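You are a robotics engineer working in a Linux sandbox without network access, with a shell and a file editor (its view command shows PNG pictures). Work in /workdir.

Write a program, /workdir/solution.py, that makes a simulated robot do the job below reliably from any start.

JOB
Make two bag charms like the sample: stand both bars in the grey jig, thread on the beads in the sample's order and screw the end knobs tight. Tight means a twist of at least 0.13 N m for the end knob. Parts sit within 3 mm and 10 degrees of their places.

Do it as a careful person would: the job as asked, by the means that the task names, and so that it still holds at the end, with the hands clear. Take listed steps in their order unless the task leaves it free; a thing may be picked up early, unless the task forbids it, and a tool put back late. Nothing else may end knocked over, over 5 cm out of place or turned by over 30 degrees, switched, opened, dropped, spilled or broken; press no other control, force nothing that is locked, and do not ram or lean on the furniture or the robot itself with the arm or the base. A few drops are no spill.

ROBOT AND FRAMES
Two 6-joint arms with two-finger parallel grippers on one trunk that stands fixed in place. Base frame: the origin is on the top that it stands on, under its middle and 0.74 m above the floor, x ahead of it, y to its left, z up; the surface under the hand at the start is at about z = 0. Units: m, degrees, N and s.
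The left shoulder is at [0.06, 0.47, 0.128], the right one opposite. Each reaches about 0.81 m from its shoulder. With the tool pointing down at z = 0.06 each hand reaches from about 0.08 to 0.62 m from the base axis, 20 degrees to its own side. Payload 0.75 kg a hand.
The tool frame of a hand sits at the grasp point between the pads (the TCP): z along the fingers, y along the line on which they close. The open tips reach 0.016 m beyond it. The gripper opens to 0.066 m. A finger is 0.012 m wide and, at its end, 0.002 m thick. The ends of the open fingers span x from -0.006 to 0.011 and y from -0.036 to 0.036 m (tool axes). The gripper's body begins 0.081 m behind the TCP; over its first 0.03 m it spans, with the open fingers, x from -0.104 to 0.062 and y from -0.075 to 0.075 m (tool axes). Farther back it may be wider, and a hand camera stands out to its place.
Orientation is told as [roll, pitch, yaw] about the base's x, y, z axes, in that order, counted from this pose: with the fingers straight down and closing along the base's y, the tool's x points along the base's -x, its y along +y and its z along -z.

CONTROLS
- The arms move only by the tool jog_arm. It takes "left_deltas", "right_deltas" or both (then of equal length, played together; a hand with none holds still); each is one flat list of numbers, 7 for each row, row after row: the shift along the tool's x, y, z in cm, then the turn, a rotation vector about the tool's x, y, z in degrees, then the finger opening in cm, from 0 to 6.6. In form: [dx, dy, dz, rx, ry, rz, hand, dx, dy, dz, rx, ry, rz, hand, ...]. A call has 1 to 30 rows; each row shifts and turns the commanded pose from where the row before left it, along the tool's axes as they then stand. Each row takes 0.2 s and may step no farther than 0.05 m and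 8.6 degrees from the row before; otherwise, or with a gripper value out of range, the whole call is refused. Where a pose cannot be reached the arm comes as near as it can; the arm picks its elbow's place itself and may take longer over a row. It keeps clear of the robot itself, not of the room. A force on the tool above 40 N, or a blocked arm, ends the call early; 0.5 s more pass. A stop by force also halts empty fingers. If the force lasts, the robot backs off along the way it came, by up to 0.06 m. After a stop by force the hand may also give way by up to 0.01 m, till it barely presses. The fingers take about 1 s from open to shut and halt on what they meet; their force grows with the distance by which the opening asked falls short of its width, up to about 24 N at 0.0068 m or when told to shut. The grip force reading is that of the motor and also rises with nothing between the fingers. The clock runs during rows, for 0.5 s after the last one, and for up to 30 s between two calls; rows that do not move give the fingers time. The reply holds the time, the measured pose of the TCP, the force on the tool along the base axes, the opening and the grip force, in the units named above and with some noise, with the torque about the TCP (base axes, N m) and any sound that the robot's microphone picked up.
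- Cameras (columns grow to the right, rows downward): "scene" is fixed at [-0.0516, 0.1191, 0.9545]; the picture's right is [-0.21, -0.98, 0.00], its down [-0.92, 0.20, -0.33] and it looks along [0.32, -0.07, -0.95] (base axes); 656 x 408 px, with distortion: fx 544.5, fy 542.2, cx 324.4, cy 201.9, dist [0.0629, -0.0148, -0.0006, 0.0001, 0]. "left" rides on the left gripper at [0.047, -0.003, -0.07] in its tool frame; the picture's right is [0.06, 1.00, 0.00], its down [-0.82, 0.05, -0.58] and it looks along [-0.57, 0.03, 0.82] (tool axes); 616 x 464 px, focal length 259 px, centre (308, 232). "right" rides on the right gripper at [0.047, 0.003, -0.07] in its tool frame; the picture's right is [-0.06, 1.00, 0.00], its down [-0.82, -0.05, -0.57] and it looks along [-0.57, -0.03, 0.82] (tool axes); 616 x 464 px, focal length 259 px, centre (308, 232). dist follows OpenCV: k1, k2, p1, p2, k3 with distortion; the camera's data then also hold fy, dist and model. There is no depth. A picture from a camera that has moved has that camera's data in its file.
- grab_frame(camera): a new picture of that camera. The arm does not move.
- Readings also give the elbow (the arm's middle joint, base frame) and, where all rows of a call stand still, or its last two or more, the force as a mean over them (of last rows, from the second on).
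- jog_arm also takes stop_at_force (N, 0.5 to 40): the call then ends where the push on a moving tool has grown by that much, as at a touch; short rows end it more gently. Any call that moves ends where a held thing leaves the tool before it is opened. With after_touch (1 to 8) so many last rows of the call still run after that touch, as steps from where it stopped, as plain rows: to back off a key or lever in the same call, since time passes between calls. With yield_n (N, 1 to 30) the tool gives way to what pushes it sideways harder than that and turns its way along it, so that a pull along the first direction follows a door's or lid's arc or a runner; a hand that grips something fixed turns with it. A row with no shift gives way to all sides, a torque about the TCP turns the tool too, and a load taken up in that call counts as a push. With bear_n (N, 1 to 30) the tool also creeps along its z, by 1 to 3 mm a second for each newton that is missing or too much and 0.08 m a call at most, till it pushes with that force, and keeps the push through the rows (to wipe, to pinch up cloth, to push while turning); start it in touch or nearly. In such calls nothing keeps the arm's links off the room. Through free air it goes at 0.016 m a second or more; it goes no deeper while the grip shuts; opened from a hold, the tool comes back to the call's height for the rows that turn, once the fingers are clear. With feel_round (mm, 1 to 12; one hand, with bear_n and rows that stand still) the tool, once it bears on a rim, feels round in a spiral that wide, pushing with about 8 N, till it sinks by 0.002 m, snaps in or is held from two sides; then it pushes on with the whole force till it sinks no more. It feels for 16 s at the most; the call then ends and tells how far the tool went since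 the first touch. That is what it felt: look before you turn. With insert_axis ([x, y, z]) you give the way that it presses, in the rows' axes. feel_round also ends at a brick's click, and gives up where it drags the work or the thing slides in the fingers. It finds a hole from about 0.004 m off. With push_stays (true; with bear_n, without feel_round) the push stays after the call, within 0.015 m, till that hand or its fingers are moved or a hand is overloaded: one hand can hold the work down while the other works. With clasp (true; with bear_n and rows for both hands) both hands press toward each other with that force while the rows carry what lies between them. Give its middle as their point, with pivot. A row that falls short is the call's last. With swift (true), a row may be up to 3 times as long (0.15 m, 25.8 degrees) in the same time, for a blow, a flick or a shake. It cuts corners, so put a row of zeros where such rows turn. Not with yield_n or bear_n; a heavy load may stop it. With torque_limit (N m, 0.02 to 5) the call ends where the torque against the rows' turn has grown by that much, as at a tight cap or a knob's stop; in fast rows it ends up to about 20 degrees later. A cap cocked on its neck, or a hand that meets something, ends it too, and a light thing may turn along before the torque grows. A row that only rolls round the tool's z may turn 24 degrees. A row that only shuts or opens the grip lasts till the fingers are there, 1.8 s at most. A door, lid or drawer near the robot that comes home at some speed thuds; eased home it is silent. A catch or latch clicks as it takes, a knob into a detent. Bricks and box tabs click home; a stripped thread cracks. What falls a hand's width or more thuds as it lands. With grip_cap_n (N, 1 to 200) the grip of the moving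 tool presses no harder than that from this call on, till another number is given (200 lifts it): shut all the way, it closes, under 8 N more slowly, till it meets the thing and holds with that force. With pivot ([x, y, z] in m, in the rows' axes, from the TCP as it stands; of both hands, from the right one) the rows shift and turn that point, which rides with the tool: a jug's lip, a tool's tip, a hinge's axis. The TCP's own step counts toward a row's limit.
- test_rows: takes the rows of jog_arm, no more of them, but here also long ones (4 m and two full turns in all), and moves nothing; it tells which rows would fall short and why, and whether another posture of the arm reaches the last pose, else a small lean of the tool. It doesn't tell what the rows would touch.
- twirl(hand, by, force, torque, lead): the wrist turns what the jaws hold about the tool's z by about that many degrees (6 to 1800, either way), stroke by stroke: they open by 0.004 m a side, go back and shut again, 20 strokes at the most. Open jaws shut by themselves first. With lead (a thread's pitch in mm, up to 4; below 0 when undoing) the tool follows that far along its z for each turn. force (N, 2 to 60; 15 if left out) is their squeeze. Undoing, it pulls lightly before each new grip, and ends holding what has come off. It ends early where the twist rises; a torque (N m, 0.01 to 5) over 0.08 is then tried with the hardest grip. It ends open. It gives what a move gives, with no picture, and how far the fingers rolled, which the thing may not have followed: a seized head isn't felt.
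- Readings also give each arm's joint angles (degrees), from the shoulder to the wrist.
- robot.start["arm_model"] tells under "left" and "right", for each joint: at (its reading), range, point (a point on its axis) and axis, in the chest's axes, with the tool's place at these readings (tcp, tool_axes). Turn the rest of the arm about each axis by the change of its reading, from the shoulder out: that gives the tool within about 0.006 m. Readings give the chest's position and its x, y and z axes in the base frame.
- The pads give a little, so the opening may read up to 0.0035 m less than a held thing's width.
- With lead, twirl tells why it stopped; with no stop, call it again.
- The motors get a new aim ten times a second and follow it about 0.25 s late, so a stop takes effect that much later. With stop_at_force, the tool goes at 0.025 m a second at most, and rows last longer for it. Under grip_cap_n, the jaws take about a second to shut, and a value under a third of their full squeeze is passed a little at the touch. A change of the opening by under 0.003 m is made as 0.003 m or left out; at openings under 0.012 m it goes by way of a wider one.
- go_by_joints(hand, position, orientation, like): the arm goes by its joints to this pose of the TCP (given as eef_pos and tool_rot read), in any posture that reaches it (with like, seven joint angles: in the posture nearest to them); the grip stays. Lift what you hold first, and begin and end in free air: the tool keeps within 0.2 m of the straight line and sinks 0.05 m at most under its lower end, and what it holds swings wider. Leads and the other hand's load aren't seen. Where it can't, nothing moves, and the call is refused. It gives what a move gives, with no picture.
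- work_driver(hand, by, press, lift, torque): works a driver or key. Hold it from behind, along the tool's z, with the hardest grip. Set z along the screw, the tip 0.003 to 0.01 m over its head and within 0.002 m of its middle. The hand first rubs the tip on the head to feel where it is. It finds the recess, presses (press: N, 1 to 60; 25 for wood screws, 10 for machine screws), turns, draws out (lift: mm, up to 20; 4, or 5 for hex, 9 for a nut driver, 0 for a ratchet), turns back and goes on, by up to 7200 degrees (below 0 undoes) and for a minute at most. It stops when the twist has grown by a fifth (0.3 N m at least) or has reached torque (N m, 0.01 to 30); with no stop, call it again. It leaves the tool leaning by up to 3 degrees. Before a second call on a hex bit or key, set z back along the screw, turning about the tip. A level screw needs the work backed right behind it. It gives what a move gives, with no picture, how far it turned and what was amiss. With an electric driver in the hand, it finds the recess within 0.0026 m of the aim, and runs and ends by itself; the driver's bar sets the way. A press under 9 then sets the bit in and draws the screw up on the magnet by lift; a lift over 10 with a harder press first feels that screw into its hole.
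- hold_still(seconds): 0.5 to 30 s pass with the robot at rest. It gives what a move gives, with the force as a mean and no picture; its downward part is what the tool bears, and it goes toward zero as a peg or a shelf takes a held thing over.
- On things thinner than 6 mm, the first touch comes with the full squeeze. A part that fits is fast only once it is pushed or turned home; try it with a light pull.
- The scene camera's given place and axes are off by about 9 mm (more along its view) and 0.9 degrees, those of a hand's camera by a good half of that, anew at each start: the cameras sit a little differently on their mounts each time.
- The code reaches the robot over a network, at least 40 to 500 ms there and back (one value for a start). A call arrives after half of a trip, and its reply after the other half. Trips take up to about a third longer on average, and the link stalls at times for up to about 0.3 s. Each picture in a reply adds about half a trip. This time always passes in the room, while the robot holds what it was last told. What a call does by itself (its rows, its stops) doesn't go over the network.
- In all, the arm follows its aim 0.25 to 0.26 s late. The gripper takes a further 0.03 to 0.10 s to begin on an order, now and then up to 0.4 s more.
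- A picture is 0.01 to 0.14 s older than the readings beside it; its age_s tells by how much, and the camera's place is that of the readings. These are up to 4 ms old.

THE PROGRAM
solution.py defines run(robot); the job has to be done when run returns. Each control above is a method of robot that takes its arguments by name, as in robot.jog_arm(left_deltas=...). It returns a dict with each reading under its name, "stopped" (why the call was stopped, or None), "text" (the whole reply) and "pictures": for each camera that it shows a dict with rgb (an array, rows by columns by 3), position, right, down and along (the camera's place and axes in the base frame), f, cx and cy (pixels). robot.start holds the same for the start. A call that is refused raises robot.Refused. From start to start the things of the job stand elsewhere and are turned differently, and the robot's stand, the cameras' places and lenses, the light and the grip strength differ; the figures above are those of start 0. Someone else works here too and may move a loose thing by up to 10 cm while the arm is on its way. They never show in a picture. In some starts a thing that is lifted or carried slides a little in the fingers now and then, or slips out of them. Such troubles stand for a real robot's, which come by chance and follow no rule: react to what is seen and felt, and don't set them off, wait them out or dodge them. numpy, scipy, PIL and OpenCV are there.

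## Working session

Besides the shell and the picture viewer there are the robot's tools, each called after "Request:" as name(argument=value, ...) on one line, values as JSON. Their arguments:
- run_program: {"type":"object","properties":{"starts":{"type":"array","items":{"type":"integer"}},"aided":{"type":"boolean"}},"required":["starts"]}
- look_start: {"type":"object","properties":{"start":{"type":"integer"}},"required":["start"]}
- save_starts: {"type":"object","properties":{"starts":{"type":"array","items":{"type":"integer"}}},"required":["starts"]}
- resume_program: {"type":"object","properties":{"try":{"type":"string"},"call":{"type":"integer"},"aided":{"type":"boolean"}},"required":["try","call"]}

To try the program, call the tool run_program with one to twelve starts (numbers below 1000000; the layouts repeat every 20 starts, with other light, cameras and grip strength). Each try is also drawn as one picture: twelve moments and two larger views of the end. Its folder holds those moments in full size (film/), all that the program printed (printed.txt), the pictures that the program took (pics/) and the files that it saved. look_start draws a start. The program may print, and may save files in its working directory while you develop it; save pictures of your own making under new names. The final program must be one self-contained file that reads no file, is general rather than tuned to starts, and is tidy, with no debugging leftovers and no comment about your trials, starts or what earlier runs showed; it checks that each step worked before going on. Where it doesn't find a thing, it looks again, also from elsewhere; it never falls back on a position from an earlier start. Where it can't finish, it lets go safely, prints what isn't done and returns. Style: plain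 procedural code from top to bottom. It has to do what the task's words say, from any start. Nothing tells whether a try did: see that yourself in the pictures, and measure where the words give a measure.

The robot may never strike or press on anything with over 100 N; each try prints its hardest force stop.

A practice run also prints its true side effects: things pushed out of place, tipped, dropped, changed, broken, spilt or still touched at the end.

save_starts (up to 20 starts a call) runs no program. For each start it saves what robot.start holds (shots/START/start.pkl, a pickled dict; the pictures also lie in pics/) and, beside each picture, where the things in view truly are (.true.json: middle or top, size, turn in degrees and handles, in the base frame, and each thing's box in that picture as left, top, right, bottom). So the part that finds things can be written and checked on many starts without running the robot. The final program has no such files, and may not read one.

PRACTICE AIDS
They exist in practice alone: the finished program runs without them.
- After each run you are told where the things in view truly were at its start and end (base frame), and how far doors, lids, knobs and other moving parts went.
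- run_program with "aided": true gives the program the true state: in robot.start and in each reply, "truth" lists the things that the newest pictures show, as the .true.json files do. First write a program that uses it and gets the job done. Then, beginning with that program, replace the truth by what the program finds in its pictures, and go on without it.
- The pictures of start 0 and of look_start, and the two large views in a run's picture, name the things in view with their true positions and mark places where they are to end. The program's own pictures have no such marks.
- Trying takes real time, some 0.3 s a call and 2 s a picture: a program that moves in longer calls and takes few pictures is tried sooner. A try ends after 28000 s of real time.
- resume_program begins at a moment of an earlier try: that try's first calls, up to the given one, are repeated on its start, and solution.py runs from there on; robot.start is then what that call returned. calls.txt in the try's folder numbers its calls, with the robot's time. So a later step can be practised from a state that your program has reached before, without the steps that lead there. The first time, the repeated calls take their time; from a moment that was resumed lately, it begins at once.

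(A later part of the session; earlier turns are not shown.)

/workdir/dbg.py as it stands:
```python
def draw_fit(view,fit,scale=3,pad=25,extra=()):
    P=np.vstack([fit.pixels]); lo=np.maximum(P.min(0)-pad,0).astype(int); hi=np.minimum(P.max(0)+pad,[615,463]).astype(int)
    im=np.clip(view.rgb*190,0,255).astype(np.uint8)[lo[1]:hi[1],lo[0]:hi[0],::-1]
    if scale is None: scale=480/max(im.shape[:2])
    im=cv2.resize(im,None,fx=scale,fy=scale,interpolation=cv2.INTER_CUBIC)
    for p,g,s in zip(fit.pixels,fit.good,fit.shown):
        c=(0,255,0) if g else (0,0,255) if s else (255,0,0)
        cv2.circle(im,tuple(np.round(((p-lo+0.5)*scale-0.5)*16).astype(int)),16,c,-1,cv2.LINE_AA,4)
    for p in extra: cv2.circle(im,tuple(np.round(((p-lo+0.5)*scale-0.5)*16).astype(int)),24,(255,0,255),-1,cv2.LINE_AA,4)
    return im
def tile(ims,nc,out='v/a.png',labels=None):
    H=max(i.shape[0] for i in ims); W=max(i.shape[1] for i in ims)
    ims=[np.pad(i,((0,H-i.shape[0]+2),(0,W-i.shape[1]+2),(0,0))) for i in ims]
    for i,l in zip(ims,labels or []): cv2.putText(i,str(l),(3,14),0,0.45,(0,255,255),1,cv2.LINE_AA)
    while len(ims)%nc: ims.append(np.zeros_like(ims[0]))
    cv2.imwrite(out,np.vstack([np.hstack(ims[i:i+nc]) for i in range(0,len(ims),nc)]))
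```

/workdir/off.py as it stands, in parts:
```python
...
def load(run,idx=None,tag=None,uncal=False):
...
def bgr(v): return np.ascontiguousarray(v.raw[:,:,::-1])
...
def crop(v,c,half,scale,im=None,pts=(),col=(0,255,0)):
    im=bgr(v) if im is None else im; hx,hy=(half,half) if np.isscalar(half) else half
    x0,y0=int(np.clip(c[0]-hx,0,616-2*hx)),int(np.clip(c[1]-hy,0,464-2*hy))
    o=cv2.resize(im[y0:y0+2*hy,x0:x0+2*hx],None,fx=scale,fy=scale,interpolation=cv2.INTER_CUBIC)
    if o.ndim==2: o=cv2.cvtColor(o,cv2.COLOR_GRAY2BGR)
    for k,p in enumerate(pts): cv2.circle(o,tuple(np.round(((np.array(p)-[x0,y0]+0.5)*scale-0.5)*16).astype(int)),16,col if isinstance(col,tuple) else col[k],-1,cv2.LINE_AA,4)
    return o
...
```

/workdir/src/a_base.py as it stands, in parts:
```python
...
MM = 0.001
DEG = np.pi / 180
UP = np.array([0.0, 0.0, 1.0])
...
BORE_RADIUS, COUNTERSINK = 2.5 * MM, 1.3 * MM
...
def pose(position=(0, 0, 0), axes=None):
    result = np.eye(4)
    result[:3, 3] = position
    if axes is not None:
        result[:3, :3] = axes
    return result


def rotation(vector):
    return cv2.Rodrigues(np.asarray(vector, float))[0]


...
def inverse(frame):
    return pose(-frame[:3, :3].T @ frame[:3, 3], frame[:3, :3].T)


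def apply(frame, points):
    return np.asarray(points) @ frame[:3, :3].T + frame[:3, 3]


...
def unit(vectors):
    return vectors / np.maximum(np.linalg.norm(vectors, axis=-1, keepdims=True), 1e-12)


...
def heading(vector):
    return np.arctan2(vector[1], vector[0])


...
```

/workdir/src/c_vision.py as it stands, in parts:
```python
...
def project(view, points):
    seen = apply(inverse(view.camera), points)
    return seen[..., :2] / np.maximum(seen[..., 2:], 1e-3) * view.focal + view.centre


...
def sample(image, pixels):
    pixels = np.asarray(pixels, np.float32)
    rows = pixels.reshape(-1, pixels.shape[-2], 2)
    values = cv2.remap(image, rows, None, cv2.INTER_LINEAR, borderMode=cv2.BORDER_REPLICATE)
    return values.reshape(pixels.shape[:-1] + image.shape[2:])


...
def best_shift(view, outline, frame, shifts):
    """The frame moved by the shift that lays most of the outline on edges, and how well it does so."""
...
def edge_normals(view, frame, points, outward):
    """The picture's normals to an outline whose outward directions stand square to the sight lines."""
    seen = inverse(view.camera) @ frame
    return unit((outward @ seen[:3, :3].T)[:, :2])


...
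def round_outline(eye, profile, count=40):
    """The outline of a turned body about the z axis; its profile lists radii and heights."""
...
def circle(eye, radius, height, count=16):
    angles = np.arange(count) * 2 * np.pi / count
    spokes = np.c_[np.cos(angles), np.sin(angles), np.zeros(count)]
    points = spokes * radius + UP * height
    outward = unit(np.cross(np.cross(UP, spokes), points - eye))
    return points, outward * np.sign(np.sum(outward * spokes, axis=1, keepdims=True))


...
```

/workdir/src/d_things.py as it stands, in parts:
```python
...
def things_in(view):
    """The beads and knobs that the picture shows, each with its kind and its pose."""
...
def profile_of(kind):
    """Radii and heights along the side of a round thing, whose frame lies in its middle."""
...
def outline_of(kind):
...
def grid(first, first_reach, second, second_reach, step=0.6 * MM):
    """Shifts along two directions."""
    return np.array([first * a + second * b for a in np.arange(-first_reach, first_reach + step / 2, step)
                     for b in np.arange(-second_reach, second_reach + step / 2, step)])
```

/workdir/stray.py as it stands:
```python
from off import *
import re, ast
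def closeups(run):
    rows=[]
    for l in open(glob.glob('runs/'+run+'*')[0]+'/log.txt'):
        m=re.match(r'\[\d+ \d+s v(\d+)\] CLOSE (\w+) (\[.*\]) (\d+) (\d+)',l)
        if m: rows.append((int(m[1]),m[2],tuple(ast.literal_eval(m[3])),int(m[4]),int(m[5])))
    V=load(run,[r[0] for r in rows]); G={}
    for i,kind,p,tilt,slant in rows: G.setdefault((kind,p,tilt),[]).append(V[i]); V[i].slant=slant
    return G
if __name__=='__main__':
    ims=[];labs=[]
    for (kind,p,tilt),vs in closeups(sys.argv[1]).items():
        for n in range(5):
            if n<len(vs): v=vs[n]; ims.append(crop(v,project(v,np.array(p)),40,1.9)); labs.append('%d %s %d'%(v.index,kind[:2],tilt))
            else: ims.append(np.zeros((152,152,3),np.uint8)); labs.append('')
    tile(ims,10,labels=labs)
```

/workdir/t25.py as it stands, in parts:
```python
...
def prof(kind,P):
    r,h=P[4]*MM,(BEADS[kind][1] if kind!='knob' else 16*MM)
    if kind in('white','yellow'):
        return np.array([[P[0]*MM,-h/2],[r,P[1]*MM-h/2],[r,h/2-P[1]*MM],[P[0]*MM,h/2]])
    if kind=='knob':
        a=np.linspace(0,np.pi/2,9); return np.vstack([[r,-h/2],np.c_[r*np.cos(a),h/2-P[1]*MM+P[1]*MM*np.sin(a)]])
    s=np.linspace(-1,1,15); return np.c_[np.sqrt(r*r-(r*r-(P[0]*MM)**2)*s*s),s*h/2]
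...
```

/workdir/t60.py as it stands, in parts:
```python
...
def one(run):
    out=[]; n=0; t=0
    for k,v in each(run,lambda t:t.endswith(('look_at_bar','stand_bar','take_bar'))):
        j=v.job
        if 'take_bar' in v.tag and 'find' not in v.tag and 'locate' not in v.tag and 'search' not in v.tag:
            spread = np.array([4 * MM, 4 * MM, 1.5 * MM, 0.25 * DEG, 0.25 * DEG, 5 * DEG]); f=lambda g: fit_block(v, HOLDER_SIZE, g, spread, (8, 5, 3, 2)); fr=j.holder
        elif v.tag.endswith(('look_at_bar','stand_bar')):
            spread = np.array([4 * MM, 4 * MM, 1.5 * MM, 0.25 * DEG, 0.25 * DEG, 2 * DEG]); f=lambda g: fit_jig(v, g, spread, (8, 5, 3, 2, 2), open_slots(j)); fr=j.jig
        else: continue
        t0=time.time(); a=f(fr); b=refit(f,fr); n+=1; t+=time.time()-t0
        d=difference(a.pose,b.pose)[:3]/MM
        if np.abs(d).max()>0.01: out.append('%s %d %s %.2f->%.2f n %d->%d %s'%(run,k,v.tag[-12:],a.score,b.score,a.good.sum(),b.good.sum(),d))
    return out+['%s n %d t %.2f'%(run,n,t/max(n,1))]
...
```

View /workdir/v/a.png

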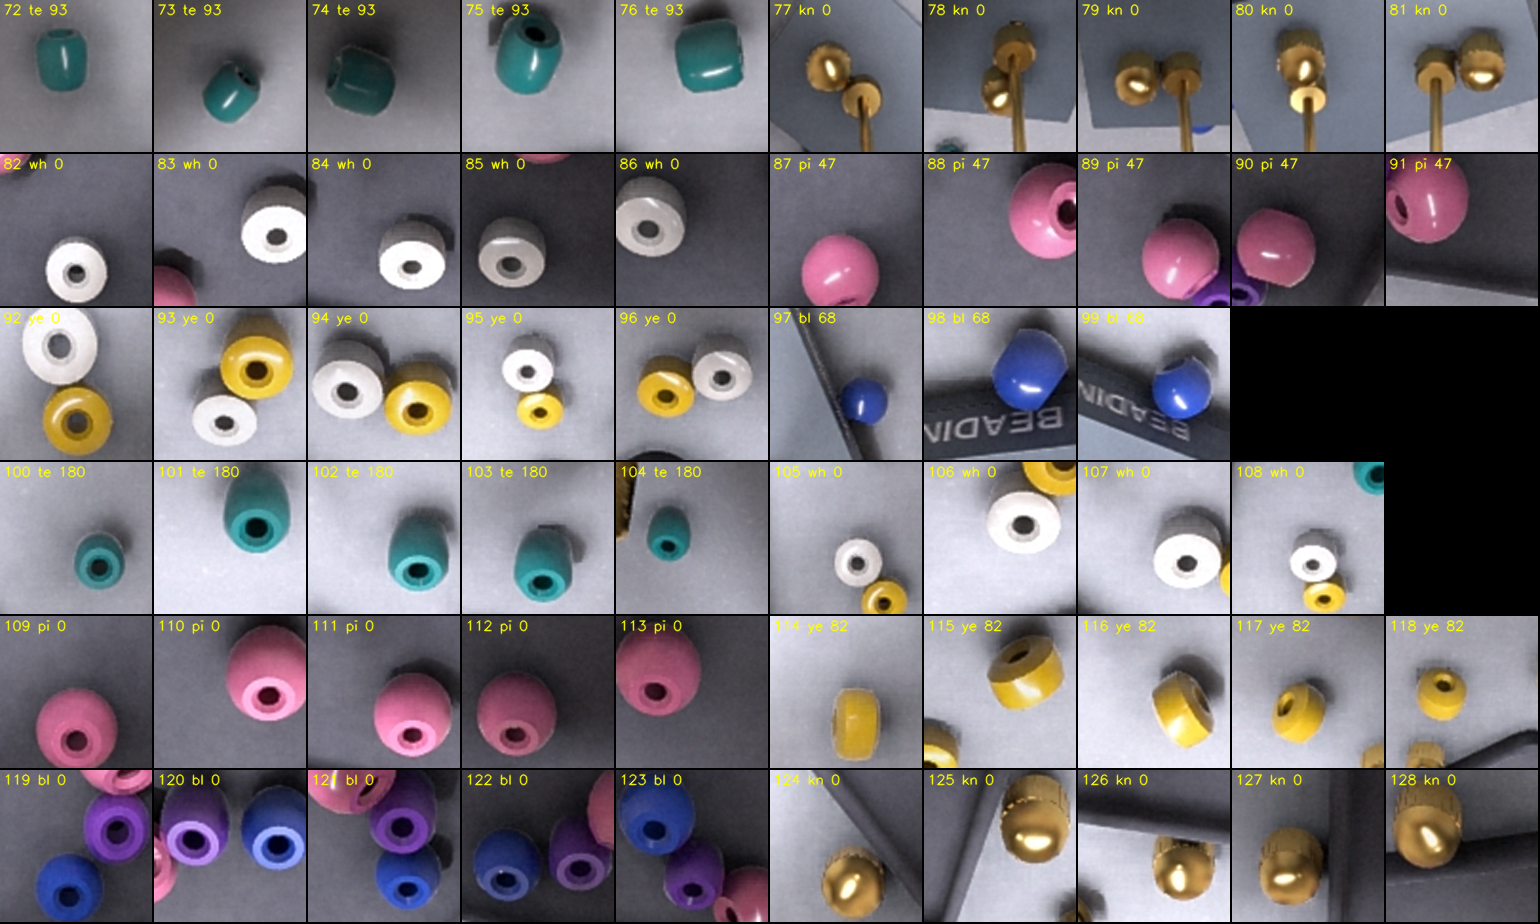

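```bash
cd /workdir && python - <<'E'
from off import *
ims=[];labs=[]
for run,idx in (('079',[53,54,55,56]),('080',[62,63,64,66])):
    V=load(run,idx)
    for k in idx:
        v=V[k]; im=bgr(v)
        for t in things_in(v):
            p=project(v,t.pose[:3,3]).astype(int); cv2.putText(im,t.kind[:2],(int(p[0])+8,int(p[1])),0,0.45,(0,255,0),1)
        ims.append(im[:340,60:560]); labs.append('%s %d %s'%(run,k,v.tag[-20:]))
tile(ims,3,labels=labs)
E
```

```text
(no output)
```

View /workdir/v/a.png

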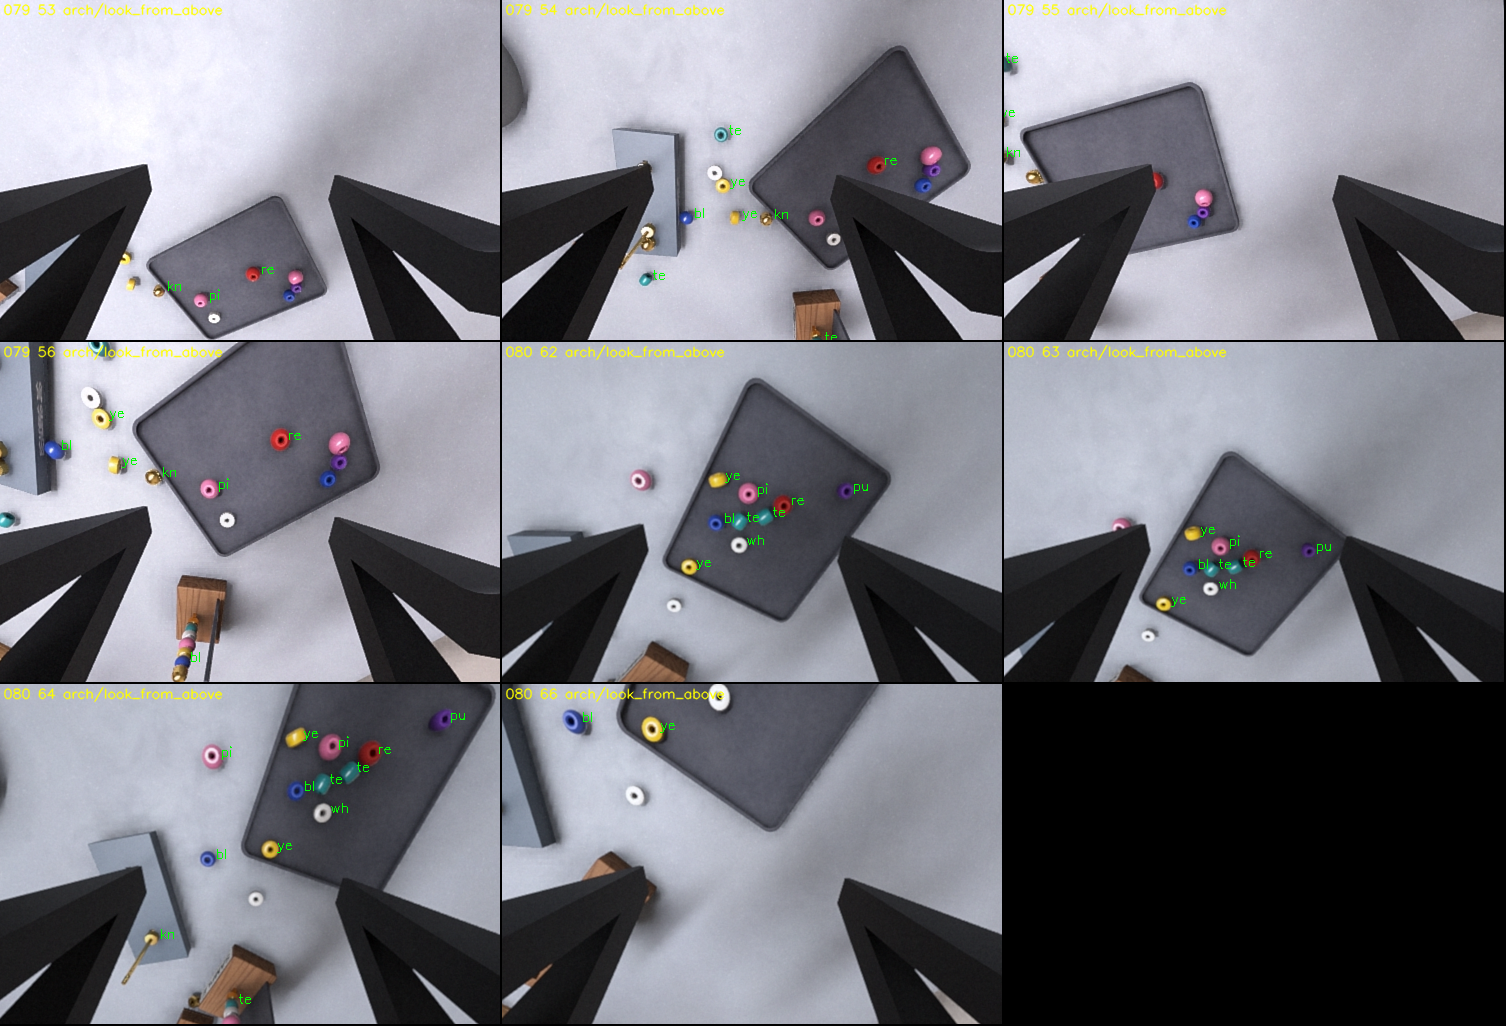

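```bash
cd /workdir && cat > att.py <<'E'
from stray import *
import itertools
def attitudes(kind, step=12):
    return [rotation(UP * toward) @ rotation([0, tilt, 0]) for tilt in np.radians(np.arange(0, 181 if kind == "knob" else 91, step))
            for toward in np.linspace(0, 2 * np.pi, 1 + int(360 / step * np.sin(tilt)), endpoint=False)]
def scores(v, kind, p, reach=9*MM):
    out = outline_of(kind)
    sh = grid(v.camera[:3, 0], reach, v.camera[:3, 1], reach, 0.5*MM)
    res = [best_shift(v, out, pose(p, a), sh) for a in attitudes(kind, 15)]
    return np.array([r[1] for r in res]), [r[0] for r in res]
if __name__ == '__main__':
    ims=[];labs=[]
    for run in sys.argv[1:]:
      for (kind,p,tilt),vs in closeups(run).items():
        t0=time.time(); A = attitudes(kind, 15)
        p=np.array(p); q = p + np.r_[vs[0].job.jig[:2,3] - [t for t in vs[0].truth if 'jig' in t['name']][0]['centre'][:2], 0] if any('jig' in t['name'] for t in vs[0].truth) else p
        S = [scores(v, kind, q) for v in vs]
        T = lambda i: round(np.degrees(np.arccos(A[i][2,2])))
        H = lambda i: round(np.degrees(heading(A[i][:,2])))
        best = int(np.argmax(sum(s[0] for s in S)))
        trip = [int(np.argmax(sum(S[j][0] for j in c))) for c in itertools.combinations(range(len(vs)), 3)]
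        print(run, kind, tilt, '->', T(best), H(best), 'single', [T(int(np.argmax(s[0]))) for s in S], 'triples', [T(i) for i in trip], np.round([s[0][best] for s in S],2), '%.1fs'%(time.time()-t0))
        for n in range(5):
            if n<len(vs):
                v=vs[n]; f=S[n][1][best]; pts=project(v,apply(f,outline_of(kind)(apply(inverse(f),v.camera[:3,3]))[0]))
                ims.append(crop(v,project(v,f[:3,3]),32,2.3,pts=pts)); labs.append('%d %s %d>%d'%(v.index,kind[:2],tilt,T(best)))
            else: ims.append(np.zeros((147,147,3),np.uint8)); labs.append('')
    tile(ims,10,labels=labs)
E
python att.py 079 080
```

```text
079 teal 93 -> 90 -101 single [60, 90, 90, 60, 90] triples [90, 90, 90, 60, 90, 90, 90, 90, 90, 90] [0.78 0.8  0.74 0.79 0.84] 3.3s
079 knob 0 -> 15 -154 single [15, 45, 120, 45, 120] triples [15, 15, 15, 15, 15, 15, 30, 30, 30, 105] [0.8  0.71 0.75 0.77 0.8 ] 4.8s
079 white 0 -> 0 0 single [15, 0, 0, 0, 0] triples [0, 0, 0, 0, 0, 0, 0, 0, 0, 0] [0.93 0.9  0.88 0.87 0.9 ] 3.1s
079 pink 47 -> 45 -21 single [60, 45, 60, 45, 75] triples [45, 45, 45, 45, 45, 45, 45, 45, 45, 45] [0.88 0.86 0.85 0.85 0.83] 3.2s
079 yellow 0 -> 0 0 single [45, 0, 60, 75, 0] triples [0, 0, 0, 0, 0, 0, 0, 0, 0, 0] [0.86 0.86 0.85 0.85 0.89] 3.3s
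079 blue 68 -> 60 -103 single [75, 75, 15] triples [60] [0.78 0.82 0.83] 1.8s
079 teal 180 -> 0 0 single [0, 0, 0, 60, 0] triples [0, 0, 0, 0, 0, 0, 0, 0, 0, 0] [0.85 0.86 0.87 0.85 0.88] 3.2s
079 white 0 -> 0 0 single [15, 60, 0, 75] triples [0, 75, 45, 0] [0.9  0.76 0.87 0.86] 2.7s
079 pink 0 -> 0 0 single [0, 0, 0, 0, 0] triples [0, 0, 0, 0, 0, 0, 0, 0, 0, 0] [0.88 0.87 0.87 0.82 0.84] 3.2s
079 yellow 82 -> 75 -150 single [90, 75, 45, 90, 75] triples [75, 90, 90, 90, 90, 90, 75, 75, 75, 75] [0.72 0.84 0.83 0.85 0.87] 3.3s
079 blue 0 -> 0 0 single [0, 0, 0, 0, 0] triples [0, 0, 0, 0, 0, 0, 0, 0, 0, 0] [0.78 0.83 0.8  0.75 0.78] 3.3s
079 knob 0 -> 0 0 single [30, 75, 60, 120, 0] triples [0, 0, 0, 0, 0, 0, 0, 0, 0, 0] [0.77 0.88 0.83 0.78 0.8 ] 5.0s
080 knob 136 -> 135 -21 single [30, 75, 45, 75] triples [135, 30, 135, 135] [0.79 0.8  0.78 0.79] 3.9s
080 knob 45 -> 45 0 single [30, 60, 120, 45, 45] triples [15, 45, 45, 45, 30, 45, 45, 45, 45, 45] [0.73 0.73 0.8  0.8  0.83] 4.6s
080 teal 87 -> 90 -115 single [90, 90, 30, 90, 75] triples [15, 90, 90, 90, 90, 90, 90, 90, 90, 90] [0.77 0.76 0.77 0.7  0.71] 3.0s
080 white 0 -> 0 0 single [15, 75, 0, 60, 0] triples [0, 0, 0, 0, 0, 0, 0, 0, 0, 0] [0.89 0.8  0.84 0.77 0.82] 3.2s
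080 pink 0 -> 0 0 single [0, 0, 0, 0, 0] triples [0, 0, 0, 0, 0, 0, 0, 0, 0, 0] [0.88 0.87 0.86 0.8  0.78] 3.1s
080 yellow 0 -> 0 0 single [15, 0, 60, 0, 0] triples [0, 0, 0, 0, 0, 0, 0, 0, 0, 0] [0.9  0.85 0.87 0.83 0.8 ] 3.2s
080 blue 0 -> 0 0 single [0, 0, 0, 0, 0] triples [0, 0, 0, 0, 0, 0, 0, 0, 0, 0] [0.76 0.77 0.76 0.71 0.68] 3.2s
080 teal 87 -> 90 -86 single [90, 30, 45, 90, 90] triples [30, 90, 90, 90, 75, 90, 90, 30, 90, 90] [0.73 0.74 0.69 0.73 0.69] 3.0s
080 white 0 -> 0 0 single [15, 0, 45, 0, 0] triples [0, 0, 0, 0, 0, 0, 0, 0, 0, 0] [0.92 0.9  0.86 0.85 0.87] 3.0s
080 pink 180 -> 0 0 single [0, 0, 0, 0, 0] triples [0, 0, 0, 0, 0, 0, 0, 0, 0, 0] [0.77 0.81 0.84 0.78 0.76] 3.1s
080 yellow 82 -> 90 144 single [90, 75, 90, 75, 75] triples [90, 90, 90, 90, 90, 90, 90, 75, 75, 90] [0.87 0.79 0.83 0.8  0.78] 3.5s
080 blue 0 -> 0 0 single [75, 60, 90, 60] triples [0, 60, 60, 0] [0.84 0.85 0.85 0.85] 2.7s
```

```bash
cd /workdir && cat > att2.py <<'E'
from att import *
D=[]
for run in ('079','080'):
    for (kind,p,tilt),vs in closeups(run).items():
        p=np.array(p); J=[t for t in vs[0].truth if 'jig' in t['name']]
        q = p + np.r_[vs[0].job.jig[:2,3] - J[0]['centre'][:2], 0] if J else p
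        D.append((kind,q,tilt,vs))
def sc(v,kind,p,a,off,k):
    frame=pose(p,a); eye=apply(inverse(frame), v.camera[:3,3]); prof=profile_of(kind)
    shifts=grid(v.camera[:3, 0], 9*MM, v.camera[:3, 1], 9*MM, 0.45*MM)
    pts,out=round_outline(eye,prof)
    def edge(pts,out):
        n=off*edge_normals(v,frame,pts,out); px=project(v,apply(frame,pts)+shifts[:,None])
        c=np.linalg.norm(sample(v.rgb,px+n)-sample(v.rgb,px-n),axis=2); return np.mean(c/(c+k),axis=1)
    s=edge(pts,out); vis=abs(unit(eye)[2])
    if kind=='knob': return s.max(), s.max(), s.max()
    b=edge(*circle(eye,BORE_RADIUS,np.sign(eye[2])*(prof[-1,1]-COUNTERSINK)))
    old=((s*40+b*16)/56 if vis>0.55 else s).max()
    cp,_=circle(eye,1.0,0,8); z=UP*np.sign(eye[2])*(prof[-1,1]-0.5*COUNTERSINK)
    g=lambda r: sample(v.rgb.max(axis=2),project(v,apply(frame,cp*r+z)+shifts[:,None])).mean(axis=1)
    i,o=g(1.5*MM),g(4.6*MM); dark=(o-i)/(o+i+0.05)
    return old,(s+0.4*(b-0.5*s)*vis).max(),(s+0.3*vis*(dark-0.15)).max()
import multiprocessing as mp
def work(a):
    i,off,k=a; kind,q,tilt,vs=D[i]; A=attitudes(kind,15)
    return np.array([[sc(v,kind,q,x,off,k) for x in A] for v in vs])
if __name__=='__main__':
  ref=None
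  for off,k in ((1.2,0.06),(0.8,0.06),(0.8,0.15)):
    with mp.Pool(4) as P: R=P.map(work,[(i,off,k) for i in range(len(D))])
    if ref is None: ref=[int(np.argmax(r[:,:,0].sum(0))) for r in R]
    for var in range(3):
        bad={1:0,2:0,3:0,4:0}; tot=dict(bad); kb=dict(bad)
        for (kind,q,tilt,vs),r,b in zip(D,R,ref):
            ax=np.array(attitudes(kind,15))[:,:,2]; d=ax@ax[b]; d=d if kind=='knob' else np.abs(d)
            for n in bad:
                for c in itertools.combinations(range(len(vs)),n):
                    w=d[np.argmax(r[list(c),:,var].sum(0))]<np.cos(25*DEG); tot[n]+=1
                    if kind=='knob': kb[n]+=int(w)
                    else: bad[n]+=int(w)
        print(off,k,var,bad,'knob',kb,tot)
E
nproc; time python att2.py
```

```text
2
1.2 0.06 0 {1: 26, 2: 20, 3: 9, 4: 1} knob {1: 15, 2: 15, 3: 7, 4: 1} {1: 115, 2: 221, 3: 213, 4: 103}
1.2 0.06 1 {1: 26, 2: 37, 3: 27, 4: 12} knob {1: 15, 2: 15, 3: 7, 4: 1} {1: 115, 2: 221, 3: 213, 4: 103}
1.2 0.06 2 {1: 8, 2: 3, 3: 1, 4: 0} knob {1: 15, 2: 15, 3: 7, 4: 1} {1: 115, 2: 221, 3: 213, 4: 103}
0.8 0.06 0 {1: 23, 2: 17, 3: 7, 4: 1} knob {1: 15, 2: 14, 3: 7, 4: 1} {1: 115, 2: 221, 3: 213, 4: 103}
0.8 0.06 1 {1: 24, 2: 29, 3: 21, 4: 10} knob {1: 15, 2: 14, 3: 7, 4: 1} {1: 115, 2: 221, 3: 213, 4: 103}
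0.8 0.06 2 {1: 7, 2: 4, 3: 1, 4: 0} knob {1: 15, 2: 14, 3: 7, 4: 1} {1: 115, 2: 221, 3: 213, 4: 103}
Still running in the background as job /tmp/bash_jobs.1000/76fd3d49be01 (pid 13897).
```

```bash
cd /workdir; ls; wc -l src/* final_v1.py; cat build.sh; ps aux | grep python | head
```

```text
att.py
att2.py
build.sh
crop.py
dbg.py
depths.py
dev
ev.py
exp1.py
exp2.py
exp3.py
exp4.py
exp5.py
exp6.py
final_v1.py
lib0.py
lib1.py
lint.py
mk.py
mont.py
off.py
p1.py
p2.py
pics
plot.py
pnp0.py
runs
shots
sol_038.py
solution.py
solution_015.py
src
src_bak1
src_bak2
src_bak3
src_bak4
src_bak5
src_bak6
src_bak7
start0
stray.py
strokes.py
sub.py
t1.py
t2.py
t20.py
t21.py
t22.py
t23.py
t24.py
t25.py
t26.py
t27.py
t28.py
t29.py
t3.py
t30.py
t31.py
t32.py
t33.py
t34.py
t35.py
t36.py
t37.py
t38.py
t39.py
t4.py
t40.py
t41.py
t42.py
t43.py
t44.py
t45.py
t46.py
t47.py
t48.py
t49.py
t5.py
t50.py
t51.py
t52.py
t53.py
t54.py
t55.py
t56.py
t57.py
t58.py
t59.py
t6.py
t60.py
t61.py
t62.py
t63.py
t7.py
t8.py
t9.py
v
vis0.py
   239 src/a_base.py
   101 src/b_motion.py
   133 src/b_motion2.py
   190 src/c_vision.py
   249 src/d_things.py
   122 src/e_calib.py
   156 src/f_room.py
   152 src/g_bars.py
   143 src/h_pick.py
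   237 src/i_thread.py
    94 src/j_job.py
  1779 final_v1.py
  3595 total
#!/bin/bash
# build.sh final | build.sh [dev files...]
if [ "$1" = final ]; then cat src/[a-y]_*.py | grep -v '# dev$' > solution.py
else cat src/[a-y]_*.py dev/hooks.py "$@" > solution.py; fi
python -c "import ast;ast.parse(open('solution.py').read())"
agent    14049  0.0  0.0   4320  2652 ?        S    08:40   0:00 grep python
```

```bash
cd /workdir; cat src/a_base* src/b_motion.py src/b_motion2.py
```

```text
"""Make two bag charms like the sample.

The right hand stands the bars in the jig and screws on the knobs; the left hand threads the beads.
Both arms are first calibrated by looking at the jig, and every thing is measured with the hand's
own camera just before it is taken or put in place. Poses are 4 x 4 matrices, in metres and radians.
"""
from types import SimpleNamespace

import cv2
import numpy as np
from scipy import ndimage
from scipy.optimize import least_squares
from scipy.spatial.transform import Rotation

MM = 0.001
DEG = np.pi / 180
UP = np.array([0.0, 0.0, 1.0])
TOOL_DOWN = np.diag([-1.0, 1.0, -1.0])

# The hand. Its opening reads no less than LEAST_ON_... while it holds such a thing.
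JOINTS = [0, 1, 3, 4, 5, 6]
OPEN = 66 * MM
FINGERTIP, PAD_WIDTH = 16 * MM, 13 * MM
WRIST = 200 * MM
ROW_LIMITS = np.array([49 * MM, 8.4 * DEG])
LEAST_ON_A_BAR, LEAST_ON_A_BEAD = 0.4 * MM, 9 * MM

# The table. Nothing on it is as high as SKY.
BEADS_ON_A_BAR = 5
SKY = 0.185
LEANS = np.radians([0, 12, -12, 24, -24, 35, -35, 40])
WORK_MIDDLE, WORK_HALF_WIDTH = np.array([0.25, -0.04, 0.0]), 0.44

# The blocks, each with places in its own frame, which lies in the middle of its top.
JIG_SIZE = np.array([140, 60, 24]) * MM
SLOT_SIZE = np.array([14.9, 4.8]) * MM
SLOT_PLACES = (-35 * MM, 35 * MM)
HOLDER_SIZE = np.array([100, 45, 22]) * MM
HOLDER_PLACES = (-25 * MM, 25 * MM)
SAMPLE_SIZE = np.array([60, 90, 26]) * MM
PLATE_SIZE = np.array([6, 70, 150]) * MM
PLATE_PLACE = 24 * MM
SAMPLE_STACK = np.array([-6, 0, 24]) * MM
TRAY_FLOOR = 4 * MM

# A bar's frame lies in the middle of its collar's underside, with x along the tab's width.
COLLAR_HEIGHT, SHAFT_RADIUS, BAR_HEIGHT = 9 * MM, 2 * MM, 82 * MM
BAR_GRIP, BAR_OPENING = 41 * MM, 24 * MM

# Each kind of round thing: its radius, its height, the radius of its flat ends and its hue.
KINDS = {
    "teal": (7.3 * MM, 14 * MM, 5.6 * MM, 175),
    "white": (8.05 * MM, 10 * MM, 6.5 * MM, None),
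    "pink": (9.7 * MM, 16 * MM, 5.7 * MM, 338),
    "yellow": (8.05 * MM, 10 * MM, 6.5 * MM, 48),
    "blue": (8.35 * MM, 13 * MM, 5.3 * MM, 228),
    "red": (9.7 * MM, 16 * MM, 5.7 * MM, 1),
    "purple": (7.3 * MM, 14 * MM, 5.6 * MM, 272),
    "knob": (7.55 * MM, 16 * MM, 7.55 * MM, 37),
}
BEADS = [kind for kind in KINDS if kind != "knob"]
BORE_RADIUS, COUNTERSINK = 2.5 * MM, 1.3 * MM
KNOB_PROFILE = np.array([[6.6, -8], [7.6, -7], [7.6, 2], [6.9, 4.4], [4.3, 6.7], [0, 8]]) * MM
THREAD_START, THREAD_PITCH, THREAD_TURNS = 5.7 * MM, 0.7 * MM, 6
SCREWING_OPENING = 38 * MM
SNUG, TIGHT = 0.1, 0.13


class Trouble(Exception):
    """A step has not worked."""


class Dropped(Trouble):
    """A held thing has left the fingers."""


class Hopeless(Trouble):
    """Trying again would not help."""


# ---------------------------------------------------------------- geometry

def pose(position=(0, 0, 0), axes=None):
    result = np.eye(4)
    result[:3, 3] = position
    if axes is not None:
        result[:3, :3] = axes
    return result


def rotation(vector):
    return cv2.Rodrigues(np.asarray(vector, float))[0]


def rotation_vector(axes):
    return Rotation.from_matrix(axes).as_rotvec()


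def nudge(six):
    """The pose of a small shift (first three numbers) and turn (last three)."""
    return pose(six[:3], rotation(six[3:]))


def difference(start, end):
    """The shift and turn that lead from one pose to another, in the axes of the first."""
    step = inverse(start) @ end
    return np.r_[step[:3, 3], rotation_vector(step[:3, :3])]


def inverse(frame):
    return pose(-frame[:3, :3].T @ frame[:3, 3], frame[:3, :3].T)


def apply(frame, points):
    return np.asarray(points) @ frame[:3, :3].T + frame[:3, 3]


def shifted(frame, shift):
    return pose(frame[:3, 3] + shift, frame[:3, :3])


def unit(vectors):
    return vectors / np.maximum(np.linalg.norm(vectors, axis=-1, keepdims=True), 1e-12)


def flat_pose(x, y, yaw, z=0.0):
    return pose([x, y, z], rotation(UP * yaw))


def level(frame, height):
    return flat_pose(frame[0, 3], frame[1, 3], heading(frame[:3, 0]), height)


def heading(vector):
    return np.arctan2(vector[1], vector[0])


def wrap(angle):
    return (angle + np.pi) % (2 * np.pi) - np.pi


def tool_axes(yaw, lean=0.0):
    """Tool axes with the camera looking towards yaw and the fingers leaning that way by lean."""
    return rotation(UP * yaw) @ rotation([0, -lean, 0]) @ TOOL_DOWN


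def true_axes(columns):
    u, _, v = np.linalg.svd(np.array(columns, float).T)
    return u @ v


# ---------------------------------------------------------------- arm model

def read_pose(reply, name):
    turn = Rotation.from_euler("xyz", reply[name + "_tool_rot"], degrees=True)
    return pose(reply[name + "_eef_pos"], turn.as_matrix() @ TOOL_DOWN)


def told_camera(picture):
    return pose(picture["position"], true_axes([picture[key] for key in ("right", "down", "along")]))


def make_arm(robot, name, room):
    start = robot.start
    model = start["arm_model"][name]
    chest = np.array(start["chest position"])
    arm = SimpleNamespace(robot=robot, name=name, side=1 if name == "left" else -1, whites=[])
    arm.room, arm.room_floor = room, SKY - 0.02
    arm.zero = np.radians(model["at"])[JOINTS]
    arm.limits = np.radians(model["range"])[JOINTS]
    arm.points = np.array(model["point"])[JOINTS] + chest
    arm.axes = unit(np.array(model["axis"])[JOINTS])
    arm.home = pose(model["tcp"] + chest, true_axes(model["tool_axes"]))
    arm.told_mount = inverse(read_pose(start, name)) @ told_camera(start["pictures"][name])
    arm.mount = arm.told_mount
    arm.offsets = np.zeros(6)
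    arm.base = np.eye(4)
    arm.lead = np.zeros(6)
    arm.grip, arm.holding, arm.source = OPEN, None, None
    take_readings(arm, start)
    return arm


def forward(arm, joints):
    """The tool's pose and its Jacobian at these joint angles, by the robot's own model."""
    frame = np.eye(4)
    axes, points = [], []
    for axis, point, angle in zip(arm.axes, arm.points, joints - arm.zero):
        axes.append(frame[:3, :3] @ axis)
        points.append(apply(frame, point))
        turn = rotation(axis * angle)
        frame = frame @ pose(point - turn @ point, turn)
    tool = frame @ arm.home
    return tool, np.vstack([np.cross(axes, tool[:3, 3] - np.array(points)).T, np.transpose(axes)])


def solve_joints(arm, goal, joints):
    """Joint angles near the given ones at which the robot's own model reaches the goal, or None."""
    for _ in range(30):
        tool, jacobian = forward(arm, joints)
        miss = np.r_[goal[:3, 3] - tool[:3, 3], rotation_vector(goal[:3, :3] @ tool[:3, :3].T)]
        if np.abs(miss).max() < 1e-5:
            return joints
        step = np.linalg.solve(jacobian.T @ jacobian + 1e-6 * np.eye(6), jacobian.T @ miss)
        joints = joints + step * min(1.0, 0.4 / np.abs(step).max())
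    return None


def take_readings(arm, reply):
    coarse = np.radians(reply[arm.name + "_joint angles"])[JOINTS]
    fine = solve_joints(arm, read_pose(reply, arm.name), coarse)
    arm.joints = coarse if fine is None else fine
    arm.width = reply[arm.name + "_grip_width"]
    arm.force = np.array(reply.get(arm.name + "_mean force", reply[arm.name + "_force"]))


def tool_pose(arm, joints=None):
    """Where the tool truly is, by the calibration."""
    return arm.base @ forward(arm, (arm.joints if joints is None else joints) + arm.offsets)[0]


def solve_true(arm, goal, joints):
    found = solve_joints(arm, inverse(arm.base) @ goal, joints + arm.offsets)
    return None if found is None else found - arm.offsets


def joints_for(arm, goal, spare=0.0):
    """The joint readings at which the tool truly has this pose, or None unless it is in reach with this to spare."""
    wrist = apply(inverse(arm.base) @ goal, [0, 0, -WRIST]) - arm.points[1]
    if not 0.14 + spare < np.linalg.norm(wrist) < 0.602 - spare:
        return None
    roll = arm.side * wrap(heading(goal[:3, 1]) - np.pi / 2 - heading(wrist))
    joints = solve_true(arm, goal, np.array([-arm.side * heading(wrist), 15 * DEG, 80 * DEG, 0, 75 * DEG, roll]))
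    if joints is None:
        return None
    joints[5] = wrap(joints[5])
    margins = np.r_[joints - arm.limits[:, 0], arm.limits[:, 1] - joints,
                    joints[4] - 11 * DEG, 79 * DEG - abs(joints[3])]
    return joints if margins.min() > 2.5 * DEG + spare / WRIST else None


# ---------------------------------------------------------------- moving

def name_of(kind):
    return f"{kind} bead" if kind in BEADS else kind


def control(arm, name, **arguments):
    """Use one of the robot's controls, and make sure that the hand still has what it held."""
    reply = getattr(arm.robot, name)(**arguments)
    take_readings(arm, reply)
    if arm.holding and reply["stopped"]:
        take_readings(arm, arm.robot.hold_still(seconds=0.5))
    if arm.holding and arm.width < (LEAST_ON_A_BAR if arm.holding == "bar" else LEAST_ON_A_BEAD):
        lost, arm.holding, arm.lead = arm.holding, None, np.zeros(6)
        raise Dropped(f"a {name_of(lost)} has slipped out of the {arm.name} hand")
    return reply


def send_rows(arm, steps, **options):
    rows = [np.r_[step[:3] * 100, step[3:] / DEG, arm.grip * 100] for step in steps]
    return control(arm, "jog_arm", **{arm.name + "_deltas": np.ravel(rows).tolist()}, **options)


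def friction_band(joints):
    """How far the command must lead each joint before it moves; for the shoulder this grows with the reach."""
    return np.radians([0.1, 0.55, 0.4, 0.22, 0.25, 0.08]) + [0, 0.008 * joints[1], 0, 0, 0, 0]


def send_aims(arm, aims, last_lead):
    """Take the commanded pose through these joint angles, and keep track of how far it leads the arm."""
    before, steps = arm.joints, []
    for start, end in zip([arm.joints + arm.lead] + aims, aims):
        for count in range(1, 100):
            frames = [forward(arm, joints)[0] for joints in np.linspace(start, end, count + 1)]
            parts = np.array([difference(*pair) for pair in zip(frames, frames[1:])])
            if np.all(np.linalg.norm(parts.reshape(-1, 2, 3), axis=2) < ROW_LIMITS):
                break
        steps.extend(parts)
    for first in range(0, len(steps), 30):
        if send_rows(arm, steps[first:first + 30])["stopped"]:
            arm.lead = np.zeros(6)
            return False
    dragged = (arm.joints - before) * np.sign(last_lead) > 0.3 * DEG
    band = friction_band(arm.joints)
    left_over = np.clip(aims[-1] - arm.joints, -1.3 * band, 1.3 * band)
    arm.lead = np.where(dragged & (np.abs(last_lead) > 0.9 * band), last_lead, left_over)
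    return True


def line_path(arm, start, goal, step):
    """Joint angles that carry the tool along a straight line, while it turns as the joints allow."""
    ends = [tool_pose(arm, start), tool_pose(arm, goal)]
    turning = [tool_pose(arm, start + (goal - start) * share) for share in np.linspace(0, 1, 5)]
    turn = max(np.linalg.norm(difference(*pair)[3:]) for pair in zip(turning, turning[1:])) * 4
    count = int(1.3 * max(np.linalg.norm(ends[1][:3, 3] - ends[0][:3, 3]) / step, turn / (7 * DEG))) + 1
    path = []
    for share in np.arange(1, count + 1) / count:
        share -= 0.3 * np.sin(2 * np.pi * share) / (2 * np.pi)
        joints = start + (goal - start) * share
        frame = pose(ends[0][:3, 3] * (1 - share) + ends[1][:3, 3] * share, tool_pose(arm, joints)[:3, :3])
        straight = solve_true(arm, frame, joints)
        path.append(joints if straight is None else straight)
    return path


def move(arm, *goals):
    """Move the tool through these poses. The command leads each joint by its friction band."""
    joints, lead, aims = arm.joints, arm.lead, []
    for goal in goals:
        target = joints_for(arm, goal)
        if target is None:
            raise Trouble(f"the {arm.name} hand cannot reach {np.round(goal[:3, 3], 3)}")
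        for point in line_path(arm, joints, target, 42 * MM):
            change = point - joints
            share = np.minimum(np.abs(change) / (0.1 * DEG), 1)
            lead = lead + (np.sign(change) * friction_band(point) - lead) * share
            joints = point
            aims.append(joints + lead)
    return send_aims(arm, aims, lead)


def miss_of(arm, goal):
    return tool_pose(arm)[:3, 3] - goal[:3, 3]


def settle(arm, goal, tolerance, tries):
    for _ in range(tries):
        if np.linalg.norm(miss_of(arm, goal) * [1, 1, 0.5]) < tolerance or not move(arm, goal):
            break


def relax(arm):
    """Take the strain off the joints, so that the arm does not creep."""
    send_aims(arm, [arm.joints], np.zeros(6))


def set_grip(arm, opening):
    arm.grip, arm.holding = opening, None
    send_rows(arm, [np.zeros(6)])


# ---------------------------------------------------------------- keeping clear

def hand_boxes(opening, overhang=0.0):
    """Boxes in the tool's frame that hold the fingers, a thing that juts out of them, the body and the camera."""
    depths = np.array([0, 10, 22, 36, 52, 72, 97]) * MM
    boxes = []
    for near, far in zip(depths, depths[1:]):
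        side = min(opening / 2 + 2 * MM + 0.48 * far, 75 * MM)
        boxes.append([[-6 * MM - 0.38 * far, -side, FINGERTIP - far], [9 * MM + 0.15 * far, side, FINGERTIP - near]])
    boxes.append([[-8 * MM, -8 * MM, 0], [8 * MM + overhang / 2, 8 * MM, FINGERTIP + overhang]])
    boxes.append([[-0.104, -0.075, -0.2], [0.062, 0.075, -0.081]])
    boxes.append([[0.045, -0.023, -0.09], [0.066, 0.023, -0.058]])
    boxes.append([[0.03, -0.023, -0.102], [0.078, 0.023, -0.07]])
    return np.array(boxes)


def lowest_point(frame, boxes):
    return frame[2, 3] + np.minimum(boxes[:, 0] * frame[2, :3], boxes[:, 1] * frame[2, :3]).sum(axis=1).min()


def clearance(frame, boxes, points):
    """How far the hand is from the nearest of these points; below zero, how deep it is in them."""
    near = points[np.linalg.norm(points - frame[:3, 3], axis=1) < 0.22]
    local = apply(inverse(frame), near)[:, None]
    outside = np.maximum(boxes[:, 0] - local, local - boxes[:, 1])
    gaps = np.linalg.norm(np.maximum(outside, 0), axis=2) + np.minimum(outside.max(axis=2), 0)
    return gaps.min(initial=0.1)


def obstacles(room, *left_out):
    return np.vstack([np.zeros((0, 3))] + [points for name, points in room.items() if name not in left_out])


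def block_points(frame, size, middle=(0, 0)):
    """Points all over a block that stands on the table."""
    spans = [np.linspace(-side / 2, side / 2, int(side / 0.012) + 2) for side in size]
    points = np.stack(np.meshgrid(*spans), axis=-1).reshape(-1, 3) + [*middle, size[2] / 2 - frame[2, 3]]
    return apply(frame, points)


def post_points(place, radius, top):
    heights = np.arange(top, 0, -0.01)
    ring = radius * np.array([[np.cos(angle), np.sin(angle)] for angle in np.arange(6) * np.pi / 3])
    return np.array([[*(place[:2] + offset), height] for offset in ring for height in heights])


def raised(arm, frame, height):
    """The pose at this height over the given one, or nearer to the shoulder where that is out of reach."""
    inward = unit((arm.points[1] - frame[:3, 3]) * [1, 1, 0])
    for pull in np.arange(0, 0.2, 0.015):
        higher = shifted(frame, UP * max(height - frame[2, 3], 0) + inward * pull)
        if joints_for(arm, higher) is not None:
            return higher
    return None


def lift(arm, rise):
    """Raise the hand by this much."""
    frame = tool_pose(arm)
    goal = raised(arm, frame, frame[2, 3] + rise)
    if goal is None:
        send_rows(arm, [np.r_[frame[2, :3] * rise / 5, 0, 0, 0]] * 5)
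    else:
        move(arm, goal)


def step_through(arm, goal_at, heights):
    """Move through the poses at these heights, coming to rest and aiming anew at each."""
    for height in heights:
        move(arm, goal_at(height))


def travel(arm, goal, overhang=0.0):
    """Go up, across and down to the goal, as low as the things on the way allow."""
    boxes = hand_boxes(max(arm.grip, arm.width), overhang)
    points = obstacles(arm.room)
    start = tool_pose(arm)
    best = None
    for height in [max(start[2, 3], goal[2, 3]), 0.1, 0.135, 0.17, 0.205, 0.24, 0.28]:
        if height < max(start[2, 3], goal[2, 3]):
            continue
        stops = [raised(arm, start, height), raised(arm, goal, height)]
        if any(stop is None for stop in stops):
            continue
        way = [tool_pose(arm, joints) for joints in line_path(arm, *(joints_for(arm, stop) for stop in stops), 0.02)]
        room = min(min(clearance(frame, boxes, points), lowest_point(frame, boxes) - arm.room_floor) for frame in way)
        if best is None or room > best[0]:
            best = room, stops
        if room > 15 * MM:
            break
    stops = [] if best is None else [stop for stop, end in zip(best[1], (start, goal))
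                                     if np.linalg.norm(stop[:3, 3] - end[:3, 3]) > 5 * MM]
    if not move(arm, *stops, goal):
        raise Trouble(f"the {arm.name} hand was stopped on its way")


def park(arm):
    travel(arm, pose([0.32, arm.side * 0.4, 0.29], tool_axes(0)))


def choose(arm, options, opening, *left_out, spare=8 * MM):
    """The option whose poses are all in reach and that costs least, counting tight places and a stretched arm."""
    boxes, points = hand_boxes(opening), obstacles(arm.room, *left_out)
    best, least = None, np.inf
    for option in sorted(options, key=lambda option: option.cost):
        if option.cost > least:
            break
        room = min(min(clearance(frame, boxes, points), lowest_point(frame, boxes[-3:]) - 8 * MM)
                   for frame in option.poses)
        cost = option.cost + (max(0.0, 14 * MM - room) / (6 * MM)) ** 2
        if room > 0 and cost < least:
            joints = [joints_for(arm, frame, spare) for frame in option.poses]
            if all(angles is not None for angles in joints):
                cost += max(0.0, 32 * DEG - min(angles[2] for angles in joints)) / (15 * DEG)
                if cost < least:
                    best, least = option, cost
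                    best.room = room  # dev
    if best is not None:
        best.cost = least
        if hasattr(best, 'lean'): say('  chose cost %.2f room %.0f' % (least, best.room / MM), {k: round(v / DEG) for k, v in vars(best).items() if k in ('yaw', 'lean')})  # dev
    return best


def cheapest(plans):
    return min((plan for plan in plans if plan is not None), key=lambda plan: plan.cost, default=None)


def yaws_from(arm, place):
    """All headings for the hand over this place, each with its turn away from straight outward."""
    outward = heading(place - arm.points[1])
    return [(outward + turn, abs(turn)) for turn in np.arange(-165, 166, 15) * DEG]
```

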